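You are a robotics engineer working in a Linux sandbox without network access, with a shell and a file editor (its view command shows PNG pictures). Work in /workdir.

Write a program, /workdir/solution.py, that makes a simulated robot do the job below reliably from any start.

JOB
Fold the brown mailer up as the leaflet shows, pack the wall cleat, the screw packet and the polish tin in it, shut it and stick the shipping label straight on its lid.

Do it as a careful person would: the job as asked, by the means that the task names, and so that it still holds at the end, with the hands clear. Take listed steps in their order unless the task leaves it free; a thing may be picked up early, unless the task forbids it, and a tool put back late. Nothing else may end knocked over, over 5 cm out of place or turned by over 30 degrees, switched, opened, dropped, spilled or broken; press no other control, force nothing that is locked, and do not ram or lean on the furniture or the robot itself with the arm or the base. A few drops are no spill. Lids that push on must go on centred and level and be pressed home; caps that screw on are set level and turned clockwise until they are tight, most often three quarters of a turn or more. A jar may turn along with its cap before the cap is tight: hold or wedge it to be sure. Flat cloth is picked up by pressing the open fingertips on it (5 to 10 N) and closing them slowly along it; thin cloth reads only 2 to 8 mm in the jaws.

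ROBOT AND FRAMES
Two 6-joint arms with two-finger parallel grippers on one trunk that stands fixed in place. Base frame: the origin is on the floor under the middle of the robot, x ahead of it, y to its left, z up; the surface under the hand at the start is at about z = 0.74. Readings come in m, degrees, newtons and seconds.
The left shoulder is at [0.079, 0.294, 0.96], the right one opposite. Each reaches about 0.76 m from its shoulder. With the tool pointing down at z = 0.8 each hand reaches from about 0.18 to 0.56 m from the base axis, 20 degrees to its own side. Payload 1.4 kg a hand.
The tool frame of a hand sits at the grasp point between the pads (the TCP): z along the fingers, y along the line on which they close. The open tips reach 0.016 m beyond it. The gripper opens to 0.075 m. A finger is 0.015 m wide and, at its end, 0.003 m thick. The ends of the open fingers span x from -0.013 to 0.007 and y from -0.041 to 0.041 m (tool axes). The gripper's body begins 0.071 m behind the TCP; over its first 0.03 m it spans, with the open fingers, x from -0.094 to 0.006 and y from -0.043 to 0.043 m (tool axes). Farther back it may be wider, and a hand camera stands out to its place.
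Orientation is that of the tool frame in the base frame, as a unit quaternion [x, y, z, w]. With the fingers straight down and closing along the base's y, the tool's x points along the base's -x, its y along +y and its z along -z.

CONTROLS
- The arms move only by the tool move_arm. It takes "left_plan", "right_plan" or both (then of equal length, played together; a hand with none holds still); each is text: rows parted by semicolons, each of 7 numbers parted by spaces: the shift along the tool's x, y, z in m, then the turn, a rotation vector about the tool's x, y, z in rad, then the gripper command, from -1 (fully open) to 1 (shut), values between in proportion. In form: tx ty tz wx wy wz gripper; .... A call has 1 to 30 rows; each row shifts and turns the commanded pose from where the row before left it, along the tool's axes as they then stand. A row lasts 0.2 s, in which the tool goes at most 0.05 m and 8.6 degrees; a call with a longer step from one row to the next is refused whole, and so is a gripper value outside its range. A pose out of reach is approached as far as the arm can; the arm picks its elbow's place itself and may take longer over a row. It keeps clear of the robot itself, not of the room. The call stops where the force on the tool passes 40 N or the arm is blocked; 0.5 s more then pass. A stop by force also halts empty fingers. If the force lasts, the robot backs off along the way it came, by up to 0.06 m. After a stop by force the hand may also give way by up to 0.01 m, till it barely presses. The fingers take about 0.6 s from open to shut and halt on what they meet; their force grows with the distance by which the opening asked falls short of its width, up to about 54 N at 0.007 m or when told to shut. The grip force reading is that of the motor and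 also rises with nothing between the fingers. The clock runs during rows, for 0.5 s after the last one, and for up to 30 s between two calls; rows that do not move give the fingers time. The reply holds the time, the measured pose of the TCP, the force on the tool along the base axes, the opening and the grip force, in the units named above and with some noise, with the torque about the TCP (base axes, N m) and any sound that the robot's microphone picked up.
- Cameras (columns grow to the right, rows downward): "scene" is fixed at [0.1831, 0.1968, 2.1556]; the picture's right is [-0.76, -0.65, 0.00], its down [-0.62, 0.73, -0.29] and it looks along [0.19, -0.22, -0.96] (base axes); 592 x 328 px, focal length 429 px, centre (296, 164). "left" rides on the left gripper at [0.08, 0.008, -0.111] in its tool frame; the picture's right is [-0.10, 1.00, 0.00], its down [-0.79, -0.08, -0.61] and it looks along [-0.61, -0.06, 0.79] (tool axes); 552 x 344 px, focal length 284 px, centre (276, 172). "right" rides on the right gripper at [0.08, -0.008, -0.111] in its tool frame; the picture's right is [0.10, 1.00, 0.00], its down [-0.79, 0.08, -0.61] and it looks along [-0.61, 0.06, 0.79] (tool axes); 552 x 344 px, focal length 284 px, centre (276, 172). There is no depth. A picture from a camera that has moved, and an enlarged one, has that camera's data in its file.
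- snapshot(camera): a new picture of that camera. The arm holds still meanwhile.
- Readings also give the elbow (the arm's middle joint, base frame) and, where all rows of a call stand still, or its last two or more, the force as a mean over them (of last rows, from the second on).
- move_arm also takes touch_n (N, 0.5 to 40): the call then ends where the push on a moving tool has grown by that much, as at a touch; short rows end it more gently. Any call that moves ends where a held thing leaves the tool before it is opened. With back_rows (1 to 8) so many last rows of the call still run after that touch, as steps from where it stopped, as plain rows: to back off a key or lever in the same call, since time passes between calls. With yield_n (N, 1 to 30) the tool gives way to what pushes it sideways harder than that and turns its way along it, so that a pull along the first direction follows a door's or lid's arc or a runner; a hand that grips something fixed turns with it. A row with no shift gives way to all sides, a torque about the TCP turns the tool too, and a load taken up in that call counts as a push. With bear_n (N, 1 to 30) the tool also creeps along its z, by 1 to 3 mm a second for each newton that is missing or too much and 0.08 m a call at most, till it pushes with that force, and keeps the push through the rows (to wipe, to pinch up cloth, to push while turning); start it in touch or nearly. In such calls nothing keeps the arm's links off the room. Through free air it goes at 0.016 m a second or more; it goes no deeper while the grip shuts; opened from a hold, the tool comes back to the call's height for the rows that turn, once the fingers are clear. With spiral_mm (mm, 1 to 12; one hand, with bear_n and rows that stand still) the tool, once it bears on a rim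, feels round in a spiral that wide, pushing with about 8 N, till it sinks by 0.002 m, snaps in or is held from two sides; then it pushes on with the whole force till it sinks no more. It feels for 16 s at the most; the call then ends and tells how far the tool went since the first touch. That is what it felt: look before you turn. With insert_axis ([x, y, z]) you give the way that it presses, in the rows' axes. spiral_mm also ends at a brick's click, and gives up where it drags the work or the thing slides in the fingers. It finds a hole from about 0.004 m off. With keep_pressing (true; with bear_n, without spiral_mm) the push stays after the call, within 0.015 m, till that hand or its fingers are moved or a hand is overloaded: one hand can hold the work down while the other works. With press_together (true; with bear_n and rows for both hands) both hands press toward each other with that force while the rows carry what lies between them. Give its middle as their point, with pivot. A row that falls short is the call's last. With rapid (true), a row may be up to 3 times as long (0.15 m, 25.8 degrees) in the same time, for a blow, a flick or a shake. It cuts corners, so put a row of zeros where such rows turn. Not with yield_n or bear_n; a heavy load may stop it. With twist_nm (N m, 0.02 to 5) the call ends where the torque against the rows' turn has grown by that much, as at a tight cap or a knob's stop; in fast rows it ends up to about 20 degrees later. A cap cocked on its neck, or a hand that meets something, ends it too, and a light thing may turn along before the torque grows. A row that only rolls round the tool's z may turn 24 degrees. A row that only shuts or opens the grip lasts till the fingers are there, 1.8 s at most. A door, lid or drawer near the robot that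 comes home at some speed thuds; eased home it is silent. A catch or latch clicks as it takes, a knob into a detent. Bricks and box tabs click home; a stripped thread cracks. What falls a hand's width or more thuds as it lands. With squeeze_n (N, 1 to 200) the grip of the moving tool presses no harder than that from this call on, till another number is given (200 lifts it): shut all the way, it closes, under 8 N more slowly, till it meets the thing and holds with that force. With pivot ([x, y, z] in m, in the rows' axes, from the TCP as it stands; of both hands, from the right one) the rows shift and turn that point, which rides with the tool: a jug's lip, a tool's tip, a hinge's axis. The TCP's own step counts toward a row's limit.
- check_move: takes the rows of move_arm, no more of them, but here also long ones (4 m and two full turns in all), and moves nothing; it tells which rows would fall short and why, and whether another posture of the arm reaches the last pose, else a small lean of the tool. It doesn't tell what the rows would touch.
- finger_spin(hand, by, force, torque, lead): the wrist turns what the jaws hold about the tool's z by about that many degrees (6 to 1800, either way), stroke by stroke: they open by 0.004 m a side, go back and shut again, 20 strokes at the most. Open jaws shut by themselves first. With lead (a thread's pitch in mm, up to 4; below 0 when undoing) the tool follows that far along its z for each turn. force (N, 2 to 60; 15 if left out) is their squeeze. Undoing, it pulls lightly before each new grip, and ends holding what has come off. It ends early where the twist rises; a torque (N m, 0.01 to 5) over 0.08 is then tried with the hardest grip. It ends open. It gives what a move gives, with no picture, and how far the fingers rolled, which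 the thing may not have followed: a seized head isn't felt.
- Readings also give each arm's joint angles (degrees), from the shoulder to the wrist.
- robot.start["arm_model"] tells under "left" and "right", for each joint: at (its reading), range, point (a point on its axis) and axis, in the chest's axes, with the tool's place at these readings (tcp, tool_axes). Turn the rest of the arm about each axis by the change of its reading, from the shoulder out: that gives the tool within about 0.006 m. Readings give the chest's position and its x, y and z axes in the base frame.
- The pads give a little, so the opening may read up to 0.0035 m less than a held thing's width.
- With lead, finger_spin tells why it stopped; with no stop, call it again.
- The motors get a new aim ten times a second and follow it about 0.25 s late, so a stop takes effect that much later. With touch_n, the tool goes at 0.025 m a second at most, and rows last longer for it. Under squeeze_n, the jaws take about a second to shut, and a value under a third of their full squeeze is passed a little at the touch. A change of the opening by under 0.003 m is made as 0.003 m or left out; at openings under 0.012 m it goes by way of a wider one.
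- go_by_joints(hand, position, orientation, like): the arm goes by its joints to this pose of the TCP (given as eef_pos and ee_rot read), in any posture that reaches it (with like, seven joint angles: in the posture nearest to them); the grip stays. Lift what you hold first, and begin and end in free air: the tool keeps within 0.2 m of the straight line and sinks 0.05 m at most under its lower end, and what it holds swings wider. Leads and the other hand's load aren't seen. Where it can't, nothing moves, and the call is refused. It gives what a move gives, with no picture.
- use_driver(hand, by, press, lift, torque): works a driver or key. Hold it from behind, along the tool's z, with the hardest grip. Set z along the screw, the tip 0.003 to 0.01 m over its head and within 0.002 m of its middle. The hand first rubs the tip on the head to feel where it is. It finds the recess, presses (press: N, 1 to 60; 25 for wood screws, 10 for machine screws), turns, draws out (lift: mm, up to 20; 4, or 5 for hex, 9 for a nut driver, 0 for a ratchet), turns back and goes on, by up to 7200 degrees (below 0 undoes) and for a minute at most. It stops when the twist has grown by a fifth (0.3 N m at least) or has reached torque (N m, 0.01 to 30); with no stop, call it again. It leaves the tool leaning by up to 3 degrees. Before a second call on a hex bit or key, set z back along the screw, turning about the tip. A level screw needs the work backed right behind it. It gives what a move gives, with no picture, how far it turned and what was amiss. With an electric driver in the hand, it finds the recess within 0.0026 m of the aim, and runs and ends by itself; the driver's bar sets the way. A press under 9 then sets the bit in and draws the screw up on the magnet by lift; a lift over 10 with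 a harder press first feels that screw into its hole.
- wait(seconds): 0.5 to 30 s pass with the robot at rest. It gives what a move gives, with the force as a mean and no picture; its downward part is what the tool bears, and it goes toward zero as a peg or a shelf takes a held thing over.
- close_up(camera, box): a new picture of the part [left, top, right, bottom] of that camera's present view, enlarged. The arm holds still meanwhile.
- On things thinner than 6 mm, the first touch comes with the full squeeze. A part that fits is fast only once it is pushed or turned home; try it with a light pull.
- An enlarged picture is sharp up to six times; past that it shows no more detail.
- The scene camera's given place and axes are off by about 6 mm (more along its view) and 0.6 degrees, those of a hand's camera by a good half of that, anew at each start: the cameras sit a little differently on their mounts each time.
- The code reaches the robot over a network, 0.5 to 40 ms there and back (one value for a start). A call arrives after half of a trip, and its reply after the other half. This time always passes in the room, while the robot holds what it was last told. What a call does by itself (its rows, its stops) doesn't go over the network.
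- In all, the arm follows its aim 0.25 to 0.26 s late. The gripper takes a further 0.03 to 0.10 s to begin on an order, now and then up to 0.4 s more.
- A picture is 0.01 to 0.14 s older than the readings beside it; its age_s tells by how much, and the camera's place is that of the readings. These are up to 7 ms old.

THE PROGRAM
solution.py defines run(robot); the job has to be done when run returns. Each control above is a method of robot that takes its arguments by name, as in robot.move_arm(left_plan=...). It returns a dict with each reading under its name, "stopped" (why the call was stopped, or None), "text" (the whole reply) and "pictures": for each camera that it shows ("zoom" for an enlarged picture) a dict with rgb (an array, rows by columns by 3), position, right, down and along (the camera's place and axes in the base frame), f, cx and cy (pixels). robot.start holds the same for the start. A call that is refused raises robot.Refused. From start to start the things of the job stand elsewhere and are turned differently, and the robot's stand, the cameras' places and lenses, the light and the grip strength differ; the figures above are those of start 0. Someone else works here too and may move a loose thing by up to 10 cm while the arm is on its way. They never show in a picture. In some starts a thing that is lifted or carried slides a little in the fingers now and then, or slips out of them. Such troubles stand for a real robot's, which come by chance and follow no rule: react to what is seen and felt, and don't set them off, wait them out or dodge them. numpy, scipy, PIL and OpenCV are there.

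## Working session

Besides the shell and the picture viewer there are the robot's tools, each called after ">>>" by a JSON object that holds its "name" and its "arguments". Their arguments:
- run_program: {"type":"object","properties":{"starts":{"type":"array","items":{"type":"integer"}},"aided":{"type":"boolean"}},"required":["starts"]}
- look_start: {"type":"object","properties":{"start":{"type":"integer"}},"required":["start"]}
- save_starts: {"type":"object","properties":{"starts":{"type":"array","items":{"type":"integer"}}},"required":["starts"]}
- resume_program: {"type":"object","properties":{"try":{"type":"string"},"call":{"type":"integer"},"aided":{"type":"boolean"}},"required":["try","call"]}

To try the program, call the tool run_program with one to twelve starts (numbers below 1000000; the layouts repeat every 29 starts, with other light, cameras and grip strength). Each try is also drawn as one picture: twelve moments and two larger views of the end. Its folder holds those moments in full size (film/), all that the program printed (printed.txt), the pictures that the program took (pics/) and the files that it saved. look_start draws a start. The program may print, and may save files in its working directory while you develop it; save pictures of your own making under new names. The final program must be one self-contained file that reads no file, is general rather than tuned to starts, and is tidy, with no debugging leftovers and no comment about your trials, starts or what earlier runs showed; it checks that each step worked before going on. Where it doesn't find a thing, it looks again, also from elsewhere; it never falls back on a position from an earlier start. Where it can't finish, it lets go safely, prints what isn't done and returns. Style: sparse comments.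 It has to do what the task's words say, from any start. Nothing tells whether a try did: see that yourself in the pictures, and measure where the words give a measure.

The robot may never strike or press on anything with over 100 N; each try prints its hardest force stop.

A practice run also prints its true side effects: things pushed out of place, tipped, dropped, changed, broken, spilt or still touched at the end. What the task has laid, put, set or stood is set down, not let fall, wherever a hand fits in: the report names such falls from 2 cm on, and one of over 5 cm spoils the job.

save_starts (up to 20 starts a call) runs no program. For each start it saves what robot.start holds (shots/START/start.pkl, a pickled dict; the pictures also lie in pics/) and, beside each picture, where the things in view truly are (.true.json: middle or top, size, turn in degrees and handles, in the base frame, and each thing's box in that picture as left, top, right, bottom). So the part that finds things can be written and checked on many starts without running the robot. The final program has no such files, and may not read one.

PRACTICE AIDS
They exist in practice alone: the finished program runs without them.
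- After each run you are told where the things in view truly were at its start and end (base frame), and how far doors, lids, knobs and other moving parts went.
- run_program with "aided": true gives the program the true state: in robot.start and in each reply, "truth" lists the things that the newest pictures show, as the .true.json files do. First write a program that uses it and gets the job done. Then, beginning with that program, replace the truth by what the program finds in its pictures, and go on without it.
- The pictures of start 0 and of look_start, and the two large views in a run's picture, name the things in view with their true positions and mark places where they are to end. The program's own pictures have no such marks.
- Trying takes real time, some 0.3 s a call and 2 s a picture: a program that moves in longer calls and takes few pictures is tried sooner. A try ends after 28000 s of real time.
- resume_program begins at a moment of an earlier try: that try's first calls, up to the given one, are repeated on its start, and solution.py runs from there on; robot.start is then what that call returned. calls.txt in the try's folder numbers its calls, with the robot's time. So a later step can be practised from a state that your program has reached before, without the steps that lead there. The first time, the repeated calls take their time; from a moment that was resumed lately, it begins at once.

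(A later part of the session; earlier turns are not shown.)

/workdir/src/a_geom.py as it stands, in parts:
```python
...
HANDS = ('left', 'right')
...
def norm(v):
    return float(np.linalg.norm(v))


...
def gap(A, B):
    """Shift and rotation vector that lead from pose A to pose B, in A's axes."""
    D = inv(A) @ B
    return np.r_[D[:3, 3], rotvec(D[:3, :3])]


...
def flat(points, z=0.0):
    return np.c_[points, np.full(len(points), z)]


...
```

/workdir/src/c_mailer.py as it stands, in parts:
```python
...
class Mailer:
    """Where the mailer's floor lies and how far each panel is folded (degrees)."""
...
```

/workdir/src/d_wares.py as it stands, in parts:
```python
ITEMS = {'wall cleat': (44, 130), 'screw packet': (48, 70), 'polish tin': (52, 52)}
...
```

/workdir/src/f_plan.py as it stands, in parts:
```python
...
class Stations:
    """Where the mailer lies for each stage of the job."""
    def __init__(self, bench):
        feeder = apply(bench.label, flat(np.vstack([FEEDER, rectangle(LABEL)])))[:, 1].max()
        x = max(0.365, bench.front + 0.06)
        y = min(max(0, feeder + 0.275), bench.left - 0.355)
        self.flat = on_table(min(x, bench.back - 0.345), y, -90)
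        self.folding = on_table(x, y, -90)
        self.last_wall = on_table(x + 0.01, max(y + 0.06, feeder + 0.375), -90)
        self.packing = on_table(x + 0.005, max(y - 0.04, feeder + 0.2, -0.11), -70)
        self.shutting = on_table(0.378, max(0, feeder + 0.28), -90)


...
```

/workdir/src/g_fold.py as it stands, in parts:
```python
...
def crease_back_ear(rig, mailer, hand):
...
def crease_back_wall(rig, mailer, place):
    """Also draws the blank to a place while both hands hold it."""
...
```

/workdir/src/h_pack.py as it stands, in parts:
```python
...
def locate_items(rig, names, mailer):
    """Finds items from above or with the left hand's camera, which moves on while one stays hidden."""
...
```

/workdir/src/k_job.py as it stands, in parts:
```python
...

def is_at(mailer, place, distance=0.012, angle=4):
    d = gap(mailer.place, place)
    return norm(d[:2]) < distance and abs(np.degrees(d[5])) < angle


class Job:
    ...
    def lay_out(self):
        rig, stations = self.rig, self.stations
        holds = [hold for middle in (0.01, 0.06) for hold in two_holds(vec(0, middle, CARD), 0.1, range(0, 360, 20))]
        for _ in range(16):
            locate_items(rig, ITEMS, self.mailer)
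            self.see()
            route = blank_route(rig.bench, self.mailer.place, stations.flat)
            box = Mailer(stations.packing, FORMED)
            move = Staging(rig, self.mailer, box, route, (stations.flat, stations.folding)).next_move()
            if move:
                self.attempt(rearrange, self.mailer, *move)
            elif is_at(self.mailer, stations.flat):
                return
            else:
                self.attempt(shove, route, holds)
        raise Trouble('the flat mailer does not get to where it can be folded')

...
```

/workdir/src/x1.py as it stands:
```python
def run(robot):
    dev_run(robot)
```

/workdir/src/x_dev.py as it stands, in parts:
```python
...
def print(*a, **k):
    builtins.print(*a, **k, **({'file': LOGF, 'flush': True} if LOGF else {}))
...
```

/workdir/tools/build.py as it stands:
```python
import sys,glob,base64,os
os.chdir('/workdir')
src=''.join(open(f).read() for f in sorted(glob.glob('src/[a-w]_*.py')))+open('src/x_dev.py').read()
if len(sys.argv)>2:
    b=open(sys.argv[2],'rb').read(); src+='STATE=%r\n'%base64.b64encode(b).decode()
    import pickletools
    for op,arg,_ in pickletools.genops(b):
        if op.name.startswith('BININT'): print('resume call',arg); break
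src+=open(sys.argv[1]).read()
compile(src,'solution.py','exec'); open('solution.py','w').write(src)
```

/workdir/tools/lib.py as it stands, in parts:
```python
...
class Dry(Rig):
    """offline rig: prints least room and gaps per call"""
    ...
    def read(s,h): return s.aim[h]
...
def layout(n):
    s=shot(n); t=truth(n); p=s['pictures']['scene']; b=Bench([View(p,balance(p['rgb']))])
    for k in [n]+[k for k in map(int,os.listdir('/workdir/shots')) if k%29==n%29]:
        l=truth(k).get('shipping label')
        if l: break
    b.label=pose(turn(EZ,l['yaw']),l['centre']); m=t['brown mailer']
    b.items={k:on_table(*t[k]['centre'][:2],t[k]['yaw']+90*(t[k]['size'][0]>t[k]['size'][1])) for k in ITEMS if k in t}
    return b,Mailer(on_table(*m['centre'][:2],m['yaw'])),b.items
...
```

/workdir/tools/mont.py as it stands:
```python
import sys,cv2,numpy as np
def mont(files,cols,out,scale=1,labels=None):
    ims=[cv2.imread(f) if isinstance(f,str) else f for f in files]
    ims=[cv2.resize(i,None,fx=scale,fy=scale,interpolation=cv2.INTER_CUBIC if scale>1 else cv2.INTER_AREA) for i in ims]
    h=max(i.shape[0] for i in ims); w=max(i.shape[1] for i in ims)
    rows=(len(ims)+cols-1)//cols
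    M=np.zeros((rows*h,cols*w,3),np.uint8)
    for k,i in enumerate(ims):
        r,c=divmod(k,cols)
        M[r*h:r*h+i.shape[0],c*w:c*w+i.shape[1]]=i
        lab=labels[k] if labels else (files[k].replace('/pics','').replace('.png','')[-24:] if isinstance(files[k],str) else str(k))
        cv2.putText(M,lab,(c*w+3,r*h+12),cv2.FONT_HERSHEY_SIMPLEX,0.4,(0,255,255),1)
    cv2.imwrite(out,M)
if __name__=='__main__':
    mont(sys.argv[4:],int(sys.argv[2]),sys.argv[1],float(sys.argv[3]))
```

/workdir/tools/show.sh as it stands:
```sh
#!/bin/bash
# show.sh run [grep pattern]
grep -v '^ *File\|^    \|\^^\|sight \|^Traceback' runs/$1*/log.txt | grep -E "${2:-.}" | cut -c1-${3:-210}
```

```bash
cd /workdir && sed -i 's/self.flat = on_table(min(x, bench.back - 0.345), y, -90)/self.flat = on_table(min(0.352, bench.back - 0.345), y, -90)/' src/f_plan.py && cat > /tmp/a.py <<'E'
exec(open('/workdir/tools/lib.py').read())
for n in range(29):
    b,m0,items=layout(n); s=Stations(b)
    m=Mailer(s.flat); rig=Dry(quiet=True)
    for h in HANDS: crease_back_ear(rig,m,h)
    w=dict(rig.worst); rig.worst={}
    crease_back_wall(rig,m,s.folding)
    print(n,'%.3f %.3f %.3f %.3f'%(b.front,b.back,b.left,b.right),s.flat[:2,3]*1000,s.folding[:2,3]*1000,s.last_wall[:2,3]*1000,s.packing[:2,3]*1000,s.shutting[:2,3]*1000,'%.0f %.0f'%(min(w['l:room'],w['r:room']),min(rig.worst['l:room'],rig.worst['r:room'])))
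E
python3 /tmp/a.py
```

```text
0 0.310 0.820 0.395 -0.520 [352.   0.] [370.   0.] [380.  60.] [375. -40.] [378.   0.] 13 13
1 0.250 0.755 0.440 -0.480 [352.   0.] [365.   0.] [375.   76.7] [370. -40.] [378.   0.] 13 13
2 0.260 0.765 0.395 -0.530 [352.   0.] [365.   0.] [375.  60.] [370. -40.] [378.   0.] 13 13
3 0.300 0.815 0.340 -0.580 [352. -15.] [365. -15.] [375.  45.] [370. -55.] [378.   0.] 13 13
4 0.165 0.625 0.375 -0.535 [280.   11.5] [365.   11.5] [375.  111.5] [370.  -28.5] [378.   16.5] 13 13
5 0.265 0.740 0.420 -0.495 [352.   0.] [365.   0.] [375.   94.3] [370. -40.] [378.   0.] 13 13
6 0.305 0.790 0.335 -0.580 [352. -20.] [365. -20.] [375.  40.] [370. -60.] [378.   0.] 13 13
7 0.250 0.765 0.455 -0.485 [352.   0.] [365.   0.] [375.  60.] [370. -40.] [378.   0.] 13 13
8 0.320 0.830 0.415 -0.520 [352.   0.] [380.   0.] [390.   65.8] [385. -40.] [378.   0.] 13 13
9 0.245 0.750 0.435 -0.485 [352.   0.] [365.   0.] [375.  64.] [370. -40.] [378.   0.] 13 13
10 0.210 0.710 0.385 -0.545 [352.   0.] [365.   0.] [375.  60.] [370. -40.] [378.   0.] 13 13
11 0.265 0.755 0.370 -0.550 [352.   0.] [365.   0.] [375.   78.8] [370. -40.] [378.   0.] 13 13
12 0.260 0.740 0.450 -0.465 [352.   0.] [365.   0.] [375.   67.9] [370. -40.] [378.   0.] 13 13
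13 0.265 0.765 0.330 -0.595 [352. -25.] [365. -25.] [375.  35.] [370. -65.] [378.   0.] 13 13
14 0.175 0.675 0.440 -0.490 [330.   0.] [365.   0.] [375.  60.] [370. -40.] [378.   0.] 13 13
15 0.255 0.775 0.335 -0.580 [352. -20.] [365. -20.] [375.  40.] [370. -60.] [378.   0.] 13 13
16 0.255 0.760 0.435 -0.485 [352.   20.5] [365.   20.5] [375.  120.5] [370.  -19.5] [378.   25.5] 13 13
17 0.315 0.825 0.235 -0.690 [ 352. -120.] [ 375. -120.] [385. -60.] [ 380. -110.] [378.   0.] -5 -5
18 0.210 0.710 0.385 -0.535 [352.   0.] [365.   0.] [375.   70.5] [370. -40.] [378.   0.] 13 13
19 0.160 0.675 0.445 -0.475 [330.   0.] [365.   0.] [375.   97.2] [370. -40.] [378.    2.2] 13 13
20 0.205 0.700 0.410 -0.505 [352.   0.] [365.   0.] [375.  60.] [370. -40.] [378.   0.] 13 13
21 0.255 0.750 0.340 -0.580 [352. -15.] [365. -15.] [375.  45.] [370. -55.] [378.   0.] 13 13
22 0.265 0.785 0.400 -0.530 [352.   0.] [365.   0.] [375.  60.] [370. -40.] [378.   0.] 13 13
23 0.180 0.655 0.425 -0.490 [310.   0.] [365.   0.] [375.   79.5] [370. -40.] [378.   0.] 13 13
24 0.210 0.730 0.405 -0.530 [352.   0.] [365.   0.] [375.  60.] [370. -40.] [378.   0.] 13 13
25 0.215 0.735 0.400 -0.525 [352.   0.] [365.   0.] [375.  60.] [370. -40.] [378.   0.] 13 13
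26 0.260 0.770 0.450 -0.475 [352.   0.] [365.   0.] [375.   62.1] [370. -40.] [378.   0.] 13 13
27 0.255 0.740 0.445 -0.475 [352.  14.] [365.  14.] [375. 114.] [370. -26.] [378.  19.] 13 13
28 0.275 0.795 0.435 -0.485 [352.   22.1] [365.   22.1] [375.  122.1] [370.  -17.9] [378.   27.1] 13 13
```

```bash
cd /workdir && python3 - <<'E'
p='src/k_job.py'; s=open(p).read()
s=s.replace("        for _ in range(16):\n            locate_items(rig, ITEMS, self.mailer)","        for count in range(24):\n            locate_items(rig, ITEMS, self.mailer)")
s=s.replace("elif is_at(self.mailer, stations.flat):","elif is_at(self.mailer, stations.flat, 1.2 + count / 20):")
s=s.replace('''def is_at(mailer, place, distance=0.012, angle=4):
    d = gap(mailer.place, place)
    return norm(d[:2]) < distance and abs(np.degrees(d[5])) < angle''','''def is_at(mailer, place, slack=1):
    d = gap(mailer.place, place)
    return norm(d[:2]) < 0.012 * slack and abs(np.degrees(d[5])) < 3.5 * slack''')
open(p,'w').write(s)
E
python3 tools/build.py src/x1.py
```

```text
(no output)
```

>>> {"name": "run_program", "arguments": {"starts": [5,6], "aided": true}}

```text
start 5: the program ran to its end; ended at 578 s after 310 calls; force stops 0; side effects: kit mailer right back ear is still touched; kit mailer left side is still touched; kit mailer left inner is still touched; picture: runs/077_start5/film.png
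truly, at the start (base frame, m): brown mailer middle [0.538, -0.093, 0.741], turned 80.0 degrees; wall cleat middle [0.316, 0.247, 0.748], turned -172.0 degrees; brown mailer inside top [0.534, -0.092, 0.743], turned 80.0 degrees; screw packet middle [0.583, 0.277, 0.748], turned -8.0 degrees; polish tin middle [0.479, 0.386, 0.748], turned 123.0 degrees; shipping label middle [0.335, -0.348, 0.815], turned -122.0 degrees; brown mailer right lid wing middle [0.363, 0.058, 0.741], turned to 0.0 degrees (shut 90.0, open 0.0); brown mailer tuck flap middle [0.249, -0.041, 0.741], turned to -0.0 degrees (shut 90.0, open 0.0); brown mailer lid middle [0.343, -0.058, 0.741], turned to 0.0 degrees (shut 90.0, open 0.0); brown mailer right back ear middle [0.464, 0.052, 0.741], turned to 0.0 degrees (shut 90.0, open 0.0); brown mailer left lid wing middle [0.321, -0.174, 0.741], turned to 0.0 degrees (shut 90.0, open 0.0); brown mailer back wall middle [0.439, -0.075, 0.741], turned to -0.0 degrees (shut 90.0, open 0.0); brown mailer right inner wall middle [0.576, 0.117, 0.741], turned to 0.0 degrees (shut 90.0, open 0.0); brown mailer left back ear middle [0.418, -0.203, 0.741], turned to 0.0 degrees (shut 90.0, open 0.0); brown mailer right wall top middle [0.569, 0.08, 0.741], turned to 0.0 degrees (shut 90.0, open 0.0); brown mailer right outer wall middle [0.562, 0.043, 0.741], turned to 0.0 degrees (shut 90.0, open 0.0)
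truly, at the end (base frame, m): brown mailer middle [0.391, -0.003, 0.741], turned -87.0 degrees; wall cleat middle [0.319, 0.403, 0.748], turned -90.0 degrees; brown mailer inside top [0.395, -0.003, 0.743], turned -87.0 degrees; screw packet middle [0.298, 0.332, 0.748], turned 91.0 degrees; polish tin middle [0.479, 0.386, 0.748], turned 123.0 degrees; shipping label middle [0.335, -0.348, 0.815], turned -122.0 degrees; brown mailer left inner wall middle [0.386, 0.084, 0.778], turned to 72.3 degrees (shut 90.0, open 0.0); brown mailer left outer wall middle [0.385, 0.1, 0.776], turned to 89.9 degrees (shut 90.0, open 0.0); brown mailer right back ear middle [0.432, -0.1, 0.775], turned to 91.1 degrees (shut 90.0, open 0.0); brown mailer left wall top middle [0.386, 0.097, 0.81], turned to 91.0 degrees (shut 90.0, open 0.0); brown mailer left back ear middle [0.421, 0.099, 0.775], turned to 89.6 degrees (shut 90.0, open 0.0); brown mailer right outer wall middle [0.399, -0.141, 0.742], turned to 0.2 degrees (shut 90.0, open 0.0); brown mailer right wall top middle [0.401, -0.178, 0.742], turned to 0.0 degrees (shut 90.0, open 0.0); brown mailer left front ear middle [0.285, 0.121, 0.742], turned to 0.3 degrees (shut 90.0, open 0.0); brown mailer right lid wing middle [0.462, -0.117, 0.875], turned to 0.3 degrees (shut 90.0, open 0.0); brown mailer back wall middle [0.456, 0.001, 0.776], turned to 90.3 degrees (shut 90.0, open 0.0)
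truly, parts that move: brown mailer right lid wing turns from 90 (shut) to 0 (open) degrees: 0 at the start, 0 to 0.4 on the way, 0.3 at the end; brown mailer tuck flap turns from 90 (shut) to 0 (open) degrees: -0 at the start, -0 to 0.5 on the way, 0.4 at the end; brown mailer lid turns from 90 (shut) to 0 (open) degrees: 0 at the start, -0.2 to 0.1 on the way, -0.2 at the end; brown mailer right back ear turns from 90 (shut) to 0 (open) degrees: 0 at the start, 0 to 172 on the way, 91.1 at the end; brown mailer left lid wing turns from 90 (shut) to 0 (open) degrees: 0 at the start, 0 to 0.5 on the way, 0.4 at the end; brown mailer back wall turns from 90 (shut) to 0 (open) degrees: -0 at the start, -0 to 92 on the way, 90.3 at the end; brown mailer right inner wall turns from 90 (shut) to 0 (open) degrees: 0 at the start, -0.1 to 0.1 on the way, -0 at the end; brown mailer left back ear turns from 90 (shut) to 0 (open) degrees: 0 at the start, 0 to 172 on the way, 89.6 at the end
FAILED fold_sides 307 Trouble('stopped in row 4 (left hand): the held thing left the tool; the commanded pose is now the measured one')

start 6: the program ran to its end; ended at 531 s after 289 calls; force stops 0; side effects: kit mailer left side is still touched; kit mailer left inner is still touched; picture: runs/077_start6/film.png
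truly, at the start (base frame, m): brown mailer middle [0.439, -0.043, 0.741], turned -123.0 degrees; wall cleat middle [0.388, 0.258, 0.748], turned 148.0 degrees; brown mailer inside top [0.442, -0.045, 0.743], turned -123.0 degrees; screw packet middle [0.686, 0.08, 0.748], turned -4.0 degrees; polish tin middle [0.572, 0.244, 0.748], turned -33.0 degrees; shipping label middle [0.56, -0.459, 0.815], turned -115.0 degrees; brown mailer front wall middle [0.355, 0.011, 0.741], turned to 0.0 degrees (shut 90.0, open 0.0); brown mailer left front ear middle [0.426, 0.119, 0.741], turned to -0.0 degrees (shut 90.0, open 0.0); brown mailer right front ear middle [0.286, -0.099, 0.741], turned to -0.0 degrees (shut 90.0, open 0.0); brown mailer right outer wall middle [0.364, -0.159, 0.741], turned to 0.0 degrees (shut 90.0, open 0.0); brown mailer right wall top middle [0.343, -0.191, 0.741], turned to 0.0 degrees (shut 90.0, open 0.0); brown mailer right inner wall middle [0.323, -0.222, 0.741], turned to 0.0 degrees (shut 90.0, open 0.0); brown mailer left outer wall middle [0.514, 0.073, 0.741], turned to 0.0 degrees (shut 90.0, open 0.0); brown mailer right back ear middle [0.452, -0.205, 0.741], turned to 0.0 degrees (shut 90.0, open 0.0); brown mailer left wall top middle [0.534, 0.105, 0.741], turned to 0.0 degrees (shut 90.0, open 0.0); brown mailer left inner wall middle [0.554, 0.136, 0.741], turned to 0.0 degrees (shut 90.0, open 0.0)
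truly, at the end (base frame, m): brown mailer middle [0.386, 0.026, 0.749], turned -89.0 degrees; wall cleat middle [0.373, 0.305, 0.748], turned 91.0 degrees; brown mailer inside top [0.39, 0.026, 0.75], turned -89.0 degrees; screw packet middle [0.556, 0.217, 0.748], turned -4.0 degrees; polish tin middle [0.482, 0.295, 0.748], turned 53.0 degrees; shipping label middle [0.56, -0.459, 0.815], turned -115.0 degrees; brown mailer left front ear middle [0.345, 0.127, 0.777], turned to 89.6 degrees (shut 90.0, open 0.0); brown mailer left inner wall middle [0.384, 0.125, 0.779], turned to 106.8 degrees (shut 90.0, open 0.0); brown mailer left outer wall middle [0.384, 0.131, 0.777], turned to 89.9 degrees (shut 90.0, open 0.0); brown mailer left wall top middle [0.384, 0.13, 0.812], turned to 73.4 degrees (shut 90.0, open 0.0); brown mailer left back ear middle [0.424, 0.128, 0.779], turned to 89.6 degrees (shut 90.0, open 0.0); brown mailer front wall middle [0.317, 0.027, 0.782], turned to 85.4 degrees (shut 90.0, open 0.0); brown mailer back wall middle [0.455, 0.029, 0.784], turned to 83.7 degrees (shut 90.0, open 0.0); brown mailer left lid wing middle [0.463, 0.153, 0.875], turned to 0.1 degrees (shut 90.0, open 0.0); brown mailer lid middle [0.464, 0.035, 0.881], turned to -0.0 degrees (shut 90.0, open 0.0); brown mailer right front ear middle [0.348, -0.073, 0.79], turned to 88.2 degrees (shut 90.0, open 0.0)
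truly, parts that move: brown mailer front wall turns from 90 (shut) to 0 (open) degrees: 0 at the start, -0.4 to 143.4 on the way, 85.4 at the end; brown mailer left front ear turns from 90 (shut) to 0 (open) degrees: -0 at the start, -19.2 to 172 on the way, 89.6 at the end; brown mailer right front ear turns from 90 (shut) to 0 (open) degrees: -0 at the start, -19.2 to 172 on the way, 88.2 at the end; brown mailer right outer wall turns from 90 (shut) to 0 (open) degrees: 0 at the start, 0 to 5.6 on the way, 0.1 at the end; brown mailer right wall top turns from 90 (shut) to 0 (open) degrees: 0 at the start, 0 to 0 on the way, 0 at the end; brown mailer right inner wall turns from 90 (shut) to 0 (open) degrees: 0 at the start, 0 to 0 on the way, 0 at the end; brown mailer left outer wall turns from 90 (shut) to 0 (open) degrees: 0 at the start, 0 to 90.4 on the way, 89.9 at the end; brown mailer right back ear turns from 90 (shut) to 0 (open) degrees: 0 at the start, 0 to 172 on the way, 88.8 at the end
FAILED fold_sides 286 Trouble('the mailer does not look as it should')
```

```bash
cd /workdir && tools/show.sh 077_start5 | grep -v 'cleat \|packet \|sh tin' | cut -c1-170 | tail -95
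```

```text
[5] label 0.11 [ 324.6 -378.4] -44.2
[8] label 1.00 [ 337.2 -360. ] -122.1
[12] survey 0.88 401
[47] seen [ 533.6 -102.9] 78.5 0.88 | (538 -93 80 0) 
[47] calib [8, 8] 0.71 [ 1.2 -0.5  0.8 -1.3  0.5  1. ] [-1.2 -0.   0.3  2.   0.2  1.1] [-2.4  3.9  6. ] [ 1.3 -1.8 -5.8] [-0.3  0.4] [-0.1  0.   0.   0.   0.  -0.3]
CK 1 47 t 51.4
[51] seen [ 533.6 -102.9] 78.5 0.87 | (538 -93 80 0) 
[55] low [-1.4  1.8  0.7] [-2.8  0.7  1.5]
[56] held 43.2
[60] set [-0.9  0.8  3. ] [1.6 0.  0.2]
[66] seen [ 533.6 -103. ] 78.5 0.87 | (538 -93 80 0) 
[70] low [-2.2  0.  -0.5] [0.9 0.1 1. ]
[71] held 47.5
[75] set [0.1 0.7 2.7] [-0.8 -0.2  2.1]
[81] seen [ 533.6 -102.9] 78.5 0.87 | (538 -93 80 0) 
[89] shove 34 34 [-1.1  0.9  0.1] [-6.1  4.7  8.5] 39 [ 1.1 -1.3  1.8] [-1.8 -0.2  0.5] [-0.5 -0.4 14.2] 27 [ 1.4 -0.3 -0.8]
[91]   end [ -2.6 -11.4   4. ] [-1.9  3.2  2.1] [ 0.8 14.5  2. ] [-4.  -5.8  5. ] [352.   0.] -90.0
[100] seen [488.9 -14.3] 119.3 0.82 | (491 -5 121 0) 
[108] shove 27 27 [-2.2  1.3 -0.5] [-7.9  4.1  6.9] 27 [ 2.2 -1.4  1.6] [-0.9 -0.9 -0.4] [-3.9 -1.9 12.2] 15 [ 1.4  0.1 -2. ]
[110]   end [ -6.6 -13.2   1.6] [-2.9  3.7  1.4] [ 9.1 13.7  1.4] [-7.9 -6.7  4.7] [352.  -0.] -90.0
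[119] seen [470.2  49.3] 158.9 0.88 | (471 58 160 0) 
[126] shove 21 21 [-1.8  0.8 -1. ] [ 5.7 -2.  10.2] 15 [ 1.3 -0.1 -1.8] [-0.8 -1.1 -0.1] [-4.5 -1.7 10.3] 15 [ 0.7 -0.6 -2.2]
[127]   end [ 0.6 -6.2 -1.2] [2.5 5.  8.3] [11.4 11.5  1.1] [-6.9 -4.9  4.8] [352.   0.] -90.0
[136] seen [431.3  56.6] -170.9 0.84 | (432 64 -170 0) 
[143] shove 16 16 [-1.2  0.1 -1.5] [ 3.6 -1.6  9. ] 15 [ 1.1 -0.1 -1.7] [-1.6 -0.8 -0.1] [0.3 1.3 8.8] 15 [-0.  -0.3 -2.1]
[145]   end [ 4.  -4.2 -1.5] [3.8 3.2 6.8] [ 8.6 -2.7  0.6] [-7.  -1.5  6.6] [352.  -0.] -90.0
[154] seen [382.2  17.2] -125.4 0.83 | (384 24 -124 0) 
[161] shove 7 7 [-2.7  0.7 -1.3] [-5.   3.7  7.3] 15 [ 0.7  0.1 -2. ] [-0.1 -1.2  0.4] [ 0.6  1.5 10. ] 15 [-0.7  1.1 -2.4]
[162]   end [ 4.2 -3.6 -1.9] [ 8.4 -0.3  9.2] [ 5.1 -0.8  0.5] [-4.4  1.3  7.7] [352.  -0.] -90.0
[171] seen [364.6   6. ] -107.9 0.80 | (366 12 -107 0) 
[178] shove 4 4 [-2.7  0.5 -1.6] [-3.1  2.3  7.7] 15 [ 1.7  1.  -1.6] [-0.4 -1.6  0.5] [-2.1 -0.6 10.1] 15 [-0.5  1.3 -2.3]
[179]   end [ 1.  -2.  -1.6] [ 4.9 -1.3  6.2] [ 0.7 -0.9  0.3] [-6.3  0.2  7.8] [352.  -0.] -90.0
[186] seen [358.7   2.4] -99.3 0.86 | (361 9 -98 0) 
[193] shove 3 3 [-2.2  1.6 -1.7] [-4.2  1.7  7.2] 15 [ 1.3  0.8 -1.6] [-1.  -1.2 -0.5] [-3.6 -2.3  7.4] 15 [-0.6  1.3 -2.3]
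[194]   end [ 3.2 -2.7 -1.8] [ 5.9 -1.4  7.9] [ 1.2 -2.3  0.2] [-5.7  0.7 10.3] [352.  -0.] -90.0
[201] seen [357.6   0.2] -95.3 0.87 | (360 6 -94 0) 
CK 2 201 t 344.3
[205]   held r [45.5 95.6  1.4] [ 2.7  0.2 18.7] w0.0 
[207]   down l [140.8  92.9   4.4] [-2.   1.9  9.8] w60.1 
[209]   edge l [127.9  93.9   7.7] [ 0.8  6.7 -2.5] w60.7 
[210]   lifted l [104.4  93.7  59.7] [-3.6  5.5  5.6] w36.0 
[211]   out l [139.1  94.9  13.3] [-0.8 -0.4  2.4] w60.1 
[212]   swept l [50.2 93.5 38.3] [1.6 0.  2.1] w34.3 
[213]   flat l [51.4 92.  14.9] [-2.6  3.5 15.9] w33.7 
[215]   free l [95.  98.6 94.8] [ 1.  -0.6 -2.3] w34.3 
[217] seen [357.6  -0.3] -95.3 0.86 Lbe=93 | (359 6 -94 0) 
[220]   held l [44.8 94.2  0.5] [-1.2  2.5 16.2] w0.0 
[222]   down r [142.8  94.6   5.3] [-3.4 -1.3 10.4] w59.4 
[224]   edge r [126.9  95.5  10.5] [ 0.6 -6.1 -2.7] w60.1 
[225]   lifted r [103.1  95.5  61.3] [-2.5 -4.1  4.6] w36.3 
[226]   out r [138.3  95.9  15.6] [-1.9  0.1  2. ] w60.4 
[227]   swept r [51.2 93.4 41.1] [-4.7 -2.6  3.4] w33.7 
[228]   flat r [52.6 92.3 15.8] [-2.4 -2.6 14.3] w33.0 
[230]   free r [95.4 98.8 97.6] [ 0.2  2.1 -2.6] w33.7 
[232] seen [357.6   0.3] -95.3 0.81 Rbe=102 | (359 6 -94 0) Rbe=92
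[245]   94 l [99.  26.1 28.7] [-3.7  0.8 10.8] w2.0 
[250] seen [383.2  -7.4] -89.1 0.73 back=46 | (385 0 -88 0) Rbe=91
CK 3 250 t 449.5
[253]   held l [39.3 36.3  0.4] [-0.3  0.7 22.3] w0.0 
[255]   down r [  30.3 -113.4    1.1] [-0.2  0.7  2.1] w60.1 
[257]   edge r [  31.  -108.5    7.6] [-8.1  0.2 -9.6] w61.1 
[258]   lifted r [ 24.2 -55.2  71.6] [-2.5 -2.6  0.5] w36.3 
[259]   out r [  31.3 -112.7   12.8] [-0.5 -1.2  2.1] w60.1 
[260]   swept r [ 35.6 -10.3  37.6] [-2.3 -2.9  2.8] w34.3 
[261]   set r [35.  -9.7 37.5] [-2.  -2.   1.8] w34.3 
[262]   free r [ 27.7 -52.4 100. ] [ 0.   0.8 -3.5] w34.3 
[264] seen [383.2  -7.5] -89.0 0.57 front=82 | (385 0 -88 0) Rbe=91
[268]   held r [ 53.8 -55.9   1.7] [ 0.8 -0.9 18.9] w0.0 
[270]   behind l [ 152.8 -101.1   39.5] [-0.9 -0.4  2.5] w20.1 
[271]   90 l [112.4 -49.8  42.1] [-3.8  2.2  0.4] w52.1 
[272]   150 l [ 69.8 -57.   40.1] [-2.3  1.8  0.6] w20.1 
[273]   shut l [ 72.3 -64.   37.5] [ 1.  -0.1 -1.3] w0.0 
[274]   open l [ 70.9 -56.1  39.4] [-4.2  1.4  1.6] w22.1 
[275]   free l [ 98.5 -51.5  99.7] [ 2.8 -2.4 -0.9] w50.2 
[279] seen [383.2  -7.5] -89.0 0.58 front=82 Lfe=92 | (385 0 -88 0) Rbe=91
[282]   held l [ 53.4 -56.    0.7] [ 0.2  1.6 15.5] w0.0 
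[284]   behind r [ 152.4 -100.8   41.2] [ 0.1 -0.1  2.6] w20.1 
[285]   90 r [112.7 -49.1  44.4] [-3.5 -3.   1.3] w52.1 
[286]   150 r [ 68.9 -55.9  42.7] [-2.7 -2.4  0.9] w20.1 
[287]   shut r [ 71.5 -65.1  39.6] [ 2.7  1.  -1.9] w0.0 
[288]   open r [ 69.9 -56.5  42.2] [-3.8 -1.7  1.5] w22.1 
[289]   free r [ 99.4 -51.  101.8] [-0.7  0.6 -1.7] w50.2 
[293] seen [383.2  -7.5] -89.0 0.57 front=82 Rfe=92 | (385 0 -88 0) Rbe=91
CK 4 293 t 550.5
[298] seen [386.8  -7.2] -87.6 0.57 back=90 | (388 0 -86 0) back=90 Lbe=89 Rbe=91
[301]   tilted l [263.2  -8.5  11.3] [ 0.4 -0.2  2.3] w0.0 
[302]   under l [235.  -10.8   8. ] [ 2.6  4.1 -2.8] w0.0 
[304]   90 l [111.5 -11.8  97. ] [-4.7  3.4  0.6] w71.6 
[305]   168 l [ 92.2 -11.2  77.7] [-1.5  2.9  2.5] w71.9 
[306]   228 l [ 90.9 -10.9  35.9] [-2.1  0.8  2.9] w52.1 
  [307] STOPPED stopped in row 4 (left hand): the held thing left the tool; the commanded pose is now the measured one
n.py", line 1433, in roll_side_wall
<run_path>.Trouble: stopped in row 4 (left hand): the held thing left the tool; the commanded pose is now the measured one
(391 -3 -87 0) back=90 Lbe=90 Linner=72 Louter=90 Ltop=91 Rbe=91
```

```bash
cd /workdir && tools/show.sh 077_start6 | grep -v 'cleat \|packet \|sh tin' | cut -c1-170 | tail -88
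```

```text
[53] held 43.1
[57] set [-2.7 -0.1  1.6] [-0.2 -0.3  2.1]
[63] seen [445.2 -47.4] -123.5 0.85 | (439 -43 -123 0) 
[72] seen [445.2 -47.4] -123.5 0.87 | (439 -43 -123 0) 
[76] low [-0.4 -1.   0.2] [-0.7  0.9  1.7]
[77] held 50.9
[81] set [ 1.4 -0.7  4. ] [-1.   0.3  1.1]
[87] seen [445.2 -47.4] -123.5 0.88 | (439 -43 -123 0) 
[91] shove 11 12 [ 1.9  0.7 -0.6] [-3.8  1.9  8.3] 39 [ 0.6 -1.4 -1.3]
[92]   end [-1.3  8.9 -2.1] [ 5.  -3.1  3.7] [594.4 252.7] 172.6
[93] tight travel left 12.7
[98] seen [445.2 -47.4] -123.5 0.88 | (439 -43 -123 0) 
[105] shove 7 7 [-0.9  0.5 -1. ] [-4.3  2.2  8.5] 15 [ 0.9  0.5 -2. ] [-1.5 -0.7 -0.4] [-2.6 -0.9 11.4] 15 [ 0.9 -0.9 -1.5]
[106]   end [ 6.6 -1.3 -1.7] [ 6.7 -1.3  8.6] [4.1 3.5 0.1] [ 2.5 -4.1 10.4] [352. -20.] -90.0
[115] seen [400.2 -24.6] -111.6 0.82 | (393 -21 -111 0) 
[122] shove 5 5 [-0.9  0.3 -1.1] [ 4.2 -2.7 11.6] 15 [ 0.9 -0.6 -2.1] [-0.5 -1.4  0.2] [-1.6 -0.6 11.6] 15 [ 0.9  1.5 -0.8]
[123]   end [ 5.3 -2.9 -1.6] [ 6.6 -3.6  8.5] [ 3.2  3.1 -0.2] [ 4.8  3.4 10.1] [352. -20.] -90.0
[130] seen [371.6 -21. ] -101.0 0.78 | (365 -18 -100 0) 
[134] shove 3 3 [-1.6  0.4 -1.6] [1.2 0.3 8.7] 15 [-0.4 -0.7 -3. ]
[135]   end [-0.6 -4.4 -1.6] [6.3 2.2 9.4] [566.5 217.8] 176.4
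[141] seen [371.7 -21. ] -101.0 0.80 | (365 -18 -100 0) 
[148] shove 4 4 [-1.3  0.7 -1.2] [-1.3  0.   8.2] 15 [ 1.3  0.2 -2.3] [-0.9 -1.3  0.3] [ 1.4  0.2 10.8] 15 [ 0.7  1.6 -0.1]
[149]   end [ 4.5 -0.6 -1.1] [ 1.  -5.7  9. ] [-0.3  4.5  1.1] [-2.7 -5.7  7.7] [352. -20.] -90.0
[156] seen [359.1 -18.1] -95.7 0.75 | (352 -15 -95 0) 
[163] shove 2 2 [-1.4  0.7 -1.2] [-4.6  3.9  8. ] 15 [ 1.4  0.7 -2.2] [-1.2 -1.7  0.3] [-2.  -2.4 13.8] 15 [ 0.7  2.3 -1.2]
[164]   end [ 5.9 -4.2 -1.4] [ 6.7 -2.7  7.2] [-1.2  1.2 -0.2] [-4.   2.5 13.7] [352. -20.] -90.0
[171] seen [355.2 -18. ] -93.9 0.78 | (348 -15 -93 0) 
CK 2 171 t 285.9
[174]   held r [46.8 92.3  1.8] [ 2.7 -0.4 18.7] w0.0 
[176]   down l [141.7  92.8   4.6] [-1.4  1.2 10.2] w59.9 
[178]   edge l [127.6  93.8   8. ] [ 1.7  6.2 -3.1] w60.4 
[179]   lifted l [107.1  93.4  58.4] [1.1 4.7 3.2] w36.7 
[180]   out l [138.8  95.7  14.8] [-1.5  1.8  2.1] w59.7 
[181]   swept l [50.9 93.3 39.7] [-1.3  0.7  3.2] w33.8 
[182]   flat l [52.3 92.6 14.6] [ 0.1  1.6 13.9] w33.4 
[184]   free l [96.  97.9 96.9] [-1.8  0.  -2.7] w33.8 
[186] seen [355.3 -18.1] -93.9 0.75 Lbe=92 | (348 -15 -93 0) Lbe=92
[189]   held l [45.5 95.   1. ] [ 2.7  0.7 16. ] w0.0 
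[191]   down r [141.8  92.2   4.9] [-0.1 -1.7 13. ] w59.7 
[193]   edge r [127.5  94.9   8.8] [ 0.3 -4.7 -1.7] w60.2 
[194]   lifted r [108.5  94.3  57.9] [-0.1 -5.1  3.7] w36.7 
[195]   out r [140.2  94.4  13.7] [ 0.  -0.1  1.5] w59.5 
[196]   swept r [52.4 91.8 39.9] [-5.2 -1.6  3.1] w33.8 
[197]   flat r [53.9 90.9 15.1] [-1.4 -2.3 14.8] w33.3 
[199]   free r [97.7 97.5 95.9] [ 0.2  0.7 -1.5] w33.8 
[201] seen [355.2 -17.6] -93.9 0.72 Rbe=100 | (348 -14 -93 0) Lbe=91 Rbe=92
[214]   94 l [98.3 28.  31. ] [-4.3  1.1 13.4] w2.1 
[219] seen [385.6 -25.7] -89.0 0.72 back=46 | (378 -22 -88 0) Lbe=89 Rbe=91
CK 3 219 t 391.1
[222]   held l [38.4 37.3  1. ] [ 0.2  1.1 22.6] w0.0 
[224]   down r [  35.6 -117.4   -0.6] [-3.8 -2.   9.5] w59.9 
[226]   edge r [ 30.1 -99.7   9.6] [-6.4  0.7 -5.1] w60.6 
[227]   lifted r [ 34.2 -71.8  63.3] [-4.3 -3.1 -2.5] w35.7 
[228]   out r [  34.2 -116.8   10.4] [-1.4 -0.3  2.2] w59.9 
[229]   swept r [ 35.6 -14.3  38.2] [-10.7  -0.5  13.9] w34.4 
[230]   set r [ 35.7 -13.4  37.6] [-8.5 -0.8 11.9] w34.4 
[231]   free r [ 29.8 -54.4  98.3] [ 0.4  0.7 -2. ] w34.4 
[233] seen [390.9 -27.3] -87.0 0.59 front=84 | (382 -24 -86 0) Lbe=89 Lfe=-7 Rbe=91 Rfe=-7
[236]   held r [ 55.4 -58.2   2.2] [ 1.7 -1.  17.6] w0.0 
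[238]   behind l [ 152.6 -100.    39.1] [-0.2 -0.8  1.5] w19.9 
[239]   90 l [113.7 -51.1  41.9] [-3.4  3.9  1.5] w51.7 
[240]   150 l [ 75.9 -60.3  38.9] [-3.5  4.9  0.3] w19.9 
[241]   shut l [ 74.6 -64.8  37.5] [0.6 0.4 0.2] w7.0 
[242]   open l [ 74.7 -59.2  38.4] [-4.9  2.8 -0.1] w22.0 
[243]   free l [ 98.3 -51.2 100.2] [ 2.6 -3.3 -1.1] w50.2 
[247] seen [392.  -29.1] -88.1 0.62 front=85 Lfe=94 | (384 -25 -87 0) front=85 Lfe=91 Rbe=91 Rfe=-7
[250]   held l [ 52.9 -54.9   1.1] [ 3.1 -0.6 16.6] w0.0 
[252]   behind r [ 153.5 -101.3   38.8] [-0.5  1.3  2.3] w19.9 
[253]   90 r [118.3 -50.6  41.3] [-1.4 -2.8  2.8] w51.9 
[254]   150 r [ 77.3 -62.4  38.4] [ 2.3  0.  -0.4] w19.9 
[255]   shut r [ 75.9 -66.   38.2] [ 0.2 -1.  -0.1] w6.5 
[256]   open r [ 75.9 -59.9  39.4] [-3.9 -2.1  0.8] w21.7 
[257]   free r [102.2 -53.6  99.1] [ 0.1 -0.1 -2.2] w49.8 
[261] seen [392.1 -28.8] -87.9 0.66 front=86 Rfe=94 | (385 -25 -87 0) front=85 Lfe=91 Rbe=91 Rfe=91
CK 4 261 t 491.7
[266] seen [391.5 -29.5] -87.6 0.73 back=88 | (384 -26 -87 0) back=88 front=85 Lbe=89 Rbe=89 Rfe=91
[269]   tilted l [263.1  -7.1  10.3] [-0.4  0.5  2. ] w0.0 
[270]   under l [233.8  -9.8   8.8] [ 1.   3.1 -0.8] w0.0 
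[272]   90 l [110.8 -11.4  97.9] [-4.7  4.1  1.3] w71.6 
[273]   168 l [ 91.6 -10.7  78.9] [-3.   2.8  2.2] w71.8 
[274]   228 l [ 91.7 -10.1  36.9] [-3.2  2.   3.8] w52.1 
[275]   250 l [95.7 -7.4 29. ] [-3.6 -1.3 13.2] w23.4 
[276]   shut l [96.1 -7.  29. ] [-5.   3.2 15.3] w19.9 
[278]   drag l [97.6 -7.9 22.3] [-7.6  2.4 29.4] w20.7 
[279]   hold l [97.8 -5.7 27.3] [-1.6  1.2  9.8] w8.6 
[286] seen [398.8  23.5] -91.2 0.17 back=85 front=81 | (386 26 -89 4) back=84 front=85 Lbe=90 Lfe=90 Linner=107 Louter=90 Ltop=73 Rfe=88
<run_path>.Trouble: the mailer does not look as it should
(386 26 -89 4) back=84 front=85 Lbe=90 Lfe=90 Linner=107 Louter=90 Ltop=73 Rfe=88
```

```bash
cd /workdir && ls runs/077_start5/pics/*.png | tail -12; ls runs/077_start6/pics/*.png | tail -9; grep -c . runs/077_start6/calls.txt; grep -i 'click' runs/077_start6/*.txt | head; cat tools/mont.py; sed -n '/^def rim_points/,$p' src/d_vision.py
```

```text
runs/077_start5/pics/230_scene.png
runs/077_start5/pics/231_zoom.png
runs/077_start5/pics/248_zoom.png
runs/077_start5/pics/265_zoom.png
runs/077_start5/pics/285_zoom.png
runs/077_start5/pics/300_zoom.png
runs/077_start5/pics/316_zoom.png
runs/077_start5/pics/331_zoom.png
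runs/077_start5/pics/337_zoom.png
runs/077_start5/pics/347_scene.png
runs/077_start5/pics/348_left.png
runs/077_start5/pics/349_right.png
runs/077_start6/pics/282_zoom.png
runs/077_start6/pics/298_zoom.png
runs/077_start6/pics/303_zoom.png
runs/077_start6/pics/322_zoom.png
runs/077_start6/pics/323_scene.png
runs/077_start6/pics/324_zoom.png
runs/077_start6/pics/325_scene.png
runs/077_start6/pics/326_left.png
runs/077_start6/pics/327_right.png
289
import sys,cv2,numpy as np
def mont(files,cols,out,scale=1,labels=None):
    ims=[cv2.imread(f) if isinstance(f,str) else f for f in files]
    ims=[cv2.resize(i,None,fx=scale,fy=scale,interpolation=cv2.INTER_CUBIC if scale>1 else cv2.INTER_AREA) for i in ims]
    h=max(i.shape[0] for i in ims); w=max(i.shape[1] for i in ims)
    rows=(len(ims)+cols-1)//cols
    M=np.zeros((rows*h,cols*w,3),np.uint8)
    for k,i in enumerate(ims):
        r,c=divmod(k,cols)
        M[r*h:r*h+i.shape[0],c*w:c*w+i.shape[1]]=i
        lab=labels[k] if labels else (files[k].replace('/pics','').replace('.png','')[-24:] if isinstance(files[k],str) else str(k))
        cv2.putText(M,lab,(c*w+3,r*h+12),cv2.FONT_HERSHEY_SIMPLEX,0.4,(0,255,255),1)
    cv2.imwrite(out,M)
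if __name__=='__main__':
    mont(sys.argv[4:],int(sys.argv[2]),sys.argv[1],float(sys.argv[3]))
def rim_points(mailer):
    frames = mailer.frames()
    stack = np.array([frames[name] for name in NAMES])[RIM_PANEL]
    return np.einsum('nij,nj->ni', stack[:, :3, :3], RIM) + stack[:, :3, 3]


def refit(views, mailer, free=(), spans=(20, 12, 6, 3, 2), sd=(0.01, 0.05, 15)):
    """Fits the mailer's place and the free panels' angles to its outline; also the share of it that fits."""
    spread = np.r_[sd[0], sd[0], sd[1], [sd[2]] * len(free)]

    def varied(x):
        return Mailer(mailer.place @ nudge(vec(x[0], x[1], 0, 0, 0, x[2])),
                      mailer.angles | {name: mailer.angles[name] + d for name, d in zip(free, x[3:])})

    x = np.zeros(len(spread))
    for span in spans:
        guess, found, expected = varied(x), [], 0
        for view in views:
            points, out, up, frames = rim_in_view(view, guess, view.T)
            pixels = view.project(points)
            along = view.project(points + np.cross(up, out) * MM) - pixels
            normals = along[:, ::-1] * (1, -1) / (np.linalg.norm(along, axis=1)[:, None] + 1e-9)
            normals *= np.sign(((view.project(points + out * MM) - pixels) * normals).sum(1))[:, None]
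            offset, height = edge_offsets(view, pixels, normals, span)
            eye = view.T[:3, 3]
            behind = view.on_level(pixels + normals * 4, TABLE - 5 * MM)
            ok = ~guess.hidden(eye, behind, frames)
            expected += ok.sum()
            ok &= height > 0.1
            found.append((view, ok, (points - rim_points(guess))[ok], normals[ok],
                          ((pixels * normals).sum(1) + offset)[ok]))

        def misfit(x):
            rim = rim_points(varied(x))
            return np.concatenate([(v.project(rim[ok] + d) * n).sum(1) - aim for v, ok, d, n, aim in found])

        for _ in range(3):
            r = misfit(x)
            J = np.stack([(misfit(x + d) - r) / 1e-3 for d in np.diag(spread) * 1e-3], 1)
            w = 1 / (1 + (r / (0.15 * span)) ** 2) / (0.3 * span) ** 2
            x = x - spread * np.linalg.solve(J.T @ (J * w[:, None]) + np.eye(len(x)), J.T @ (w * r) + x / spread)
    return varied(x), (np.abs(r) < 1.2).sum() / (expected + 1)
```

```bash
cd /workdir && python3 tools/mont.py v/a.png 3 0.9 runs/077_start5/pics/{265,285,337}_zoom.png runs/077_start6/pics/{298,303,322}_zoom.png runs/077_start6/pics/{325_scene,326_left,327_right}.png; sed -n '1,/^def rim_points/p' src/d_vision.py
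```

```text
# ---------------------------------------------------------------- seeing

MAT = vec(77, 90, 81)  # the colour to which the table's green mat is balanced


def greenness(rgb):
    return 1 - (rgb[..., 0] + rgb[..., 2] + 4) / (2 * rgb[..., 1] + 4)


def balance(rgb):
    """Channel gains that take out a camera's colour cast, or None where it sees too little of the mat."""
    smooth = cv2.GaussianBlur(rgb.astype(np.float32), (0, 0), 2)
    mat = smooth[(greenness(smooth) > 0.08) & (smooth[..., 1] > 0.5 * np.median(smooth[..., 1]))]
    return MAT / np.median(mat, 0) if len(mat) > 4000 else None


class View:
    """A picture with its camera's pose T (columns: right, down, along)."""

    def __init__(self, picture, gain=None):
        self.rgb = picture['rgb'].astype(np.float32) * np.float32(1 if gain is None else gain)
        self.f, self.centre = picture['f'], vec(picture['cx'], picture['cy'])
        u, _, vt = np.linalg.svd(np.c_[picture['right'], picture['down'], picture['along']])
        self.given = pose(u @ vt, picture['position'])
        self.T = self.given
        self.size = vec(*self.rgb.shape[1::-1])
        smooth = cv2.GaussianBlur(self.rgb, (0, 0), 0.7)
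        self.light = smooth.mean(2)
        self.warm = (smooth[..., 0] - smooth[..., 1]) / (self.light + 10)
        self.yellow = (smooth[..., 1] - smooth[..., 2]) / (self.light + 10)
        self.green = greenness(cv2.GaussianBlur(self.rgb, (0, 0), 1.2))

    def project(self, points, T=None):
        d = apply(inv(self.T if T is None else T), points)
        return self.centre + self.f * d[..., :2] / np.maximum(d[..., 2:], 1e-3)

    def rays(self, pixels):
        d = (np.asarray(pixels, float) - self.centre) / self.f
        return np.concatenate([d, np.ones(d.shape[:-1] + (1,))], -1) @ self.T[:3, :3].T

    def on_level(self, pixels, z):
        d = self.rays(pixels)
        return self.T[:3, 3] + d * ((z - self.T[2, 3]) / d[..., 2:])

    def sample(self, image, pixels, outside=np.nan):
        return map_coordinates(image, [pixels[..., 1] - 0.5, pixels[..., 0] - 0.5], order=1, cval=outside)


def grid(low, high, step, z):
    x, y = np.meshgrid(np.arange(low[0], high[0], step), np.arange(low[1], high[1], step))
    return np.stack([x, y, np.full_like(x, z)], -1)


def stencil(outlines, yaw, step, half):
    shape = np.zeros((2 * half + 1,) * 2, np.uint8)
    for outline in outlines:
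        corners = outline @ turn(EZ, yaw)[:2, :2].T / step + half
        cv2.fillPoly(shape, [np.round(corners * 16).astype(np.int32)], 1, shift=4)
    return shape.astype(np.float32)


def card_evidence(view, points):
    """1 where the picture shows card at these points, -1 where it shows the mat."""
    pixels = view.project(points)
    warm, yellow = view.sample(view.warm, pixels, 0), view.sample(view.yellow, pixels, 0)
    return np.float32((warm > 0.08) & (warm < 0.32) & (yellow > 0.1)) - (warm < -0.08)


def shadows(view, mailer):
    """What each panel covers of the table for this camera, from the mailer's middle."""
    return {name: (view.on_level(view.project(corners), TABLE) - mailer.place[:3, 3])[:, :2]
            for name, corners in mailer.corners().items()}


def find_mailer(view, mailer, turns):
    """Best match of the mailer's shape, turned by one of these angles, to the card in view; and its score."""
    step, low, half = 4 * MM, vec(-0.3, -0.95), 100
    evidence = card_evidence(view, grid(low, (1.2, 0.85), step, TABLE))
    best = (None, -np.inf)
    for angle in turns:
        place = mailer.place @ pose(turn(EZ, angle))
        shape = stencil(shadows(view, Mailer(place, mailer.angles)).values(), 0, step, half)
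        ring = cv2.dilate(shape, np.ones((9, 9), np.uint8)) - shape
        _, score, _, spot = cv2.minMaxLoc(cv2.matchTemplate(evidence, shape - ring, cv2.TM_CCORR))
        score /= shape.sum() + ring.sum()
        if score > best[1]:
            best = (Mailer(on_table(*(low + (vec(*spot) + half) * step), heading(place)), mailer.angles), score)
    return best


def fold_angle(view, mailer, name, angles):
    """The angle of a panel that best explains where card is seen; of equally good ones, the nearest to the expected."""
    step, half = 2 * MM, 200
    evidence = card_evidence(view, grid((-half * step,) * 2, ((half + 0.5) * step,) * 2, step, 0) + mailer.place[:3, 3])
    evidence -= 0.4 * (evidence == 0)
    return max(angles, key=lambda angle: (stencil(shadows(view, mailer.folded({name: angle})).values(), 0, step, half)
                                          * evidence).sum() - 1.5 * abs(angle - mailer.angles[name]))


def rim_in_view(view, mailer, T):
    """The edge points that stand out against the background, and their outward normals."""
    frames = mailer.frames()
    stack = np.array([frames[name] for name in NAMES])[RIM_PANEL]
    points = np.einsum('nij,nj->ni', stack[:, :3, :3], RIM) + stack[:, :3, 3]
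    out, up = np.einsum('nij,nj->ni', stack[:, :3, :3], RIM_OUT), stack[:, :3, 2]
    sight = T[:3, 3] - points
    lean = -np.sign((sight * out).sum(1) * (sight * up).sum(1))
    return points + up * (lean * CARD / 2)[:, None], out, up, frames


def edge_offsets(view, pixels, normals, span):
    """Along each normal, how far off the step from card colour to another lies, and its height."""
    s = np.arange(-span - 2, span + 2.01, 0.5)
    line = pixels[:, None] + s[:, None] * normals[:, None]
    warm = view.sample(view.warm, line)
    lit = view.sample(view.light, line, 0) > 0.4 * np.percentile(view.light, 75)
    drop = np.nan_to_num(warm[:, :-4] - warm[:, 4:]) * (lit[:, :-4] & lit[:, 4:] & (warm[:, :-4] < 0.5))
    k, rows = np.clip(drop.argmax(1), 2, drop.shape[1] - 3), np.arange(len(pixels))
    near = np.stack([drop[rows, k + j] for j in range(-2, 3)], 1).clip(0) ** 2
    return s[2:-2][k] + 0.5 * (near @ np.arange(-2, 3)) / (near.sum(1) + 1e-9), drop[rows, k]


def fit_flat(views, mailer, spans, sd=(0.01, 0.05)):
    """Fits one camera's pose to the blank's outline: pose, its information matrix, points that fit."""
    T = start = views[0].T
    prior = np.diag(np.repeat(sd, 3) ** -2.0)
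    flat = ~np.any([inside(panel[3], (RIM + 5 * MM * RIM_OUT)[:, :2]) for panel in PANELS.values()], 0)
    for span in spans:
        points, out, up, _ = rim_in_view(views[0], mailer, T)
        found = []
        for view in views:
            pixels = view.project(points, T)
            along = view.project(points + np.cross(up, out) * MM, T) - pixels
            normals = along[:, ::-1] * (1, -1) / (np.linalg.norm(along, axis=1)[:, None] + 1e-9)
            normals *= np.sign(((view.project(points + out * MM, T) - pixels) * normals).sum(1))[:, None]
            offset, height = edge_offsets(view, pixels, normals, span)
            ok = flat & (height > 0.1)
            found.append((view, points[ok], normals[ok], ((pixels * normals).sum(1) + offset)[ok]))

        def misfit(T):
            return np.concatenate([(v.project(p, T) * n).sum(1) - aim for v, p, n, aim in found])

        for _ in range(4):
            r = misfit(T)
            J = np.stack([(misfit(T @ nudge(d)) - r) / 1e-5 for d in np.eye(6) * 1e-5], 1)
            w = 1 / (1 + (r / (0.15 * span)) ** 2) / (0.3 * span) ** 2
            info = J.T @ (J * w[:, None])
            T = T @ nudge(-np.linalg.solve(info + prior, J.T @ (w * r) + prior @ gap(start, T)))
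    return T, info, int((np.abs(r) < 1).sum())


def fingertips(view, hand_pose):
    """Pixels of the two open fingers' points, or None where they do not stand out."""
    spots = []
    for side in (-1, 1):
        point = vec(5, side * 38.3, 16) * MM
        pixel, behind = view.project(apply(hand_pose, [point, point - EZ * 5 * MM + EY * side * MM]))
        scale = view.f / 284
        patch = pixel + grid((-16 * scale,) * 2, (16 * scale,) * 2, 0.25 * scale, 0)[..., :2]
        light = view.sample(view.light, patch, 255)
        dark, bright = np.percentile(light, 3), np.percentile(light, 60)
        if bright < 1.6 * dark + 8:
            return None
        count, labels, stats, _ = cv2.connectedComponentsWithStats((light < (dark + bright) / 2).astype(np.uint8))
        finger = patch[labels == 1 + stats[1:, cv2.CC_STAT_AREA].argmax()]
        depth = finger @ unit(pixel - behind)
        spots.append(finger[depth > depth.max() - 1.5 * scale].mean(0))
    return np.array(spots)


def rim_points(mailer):
```

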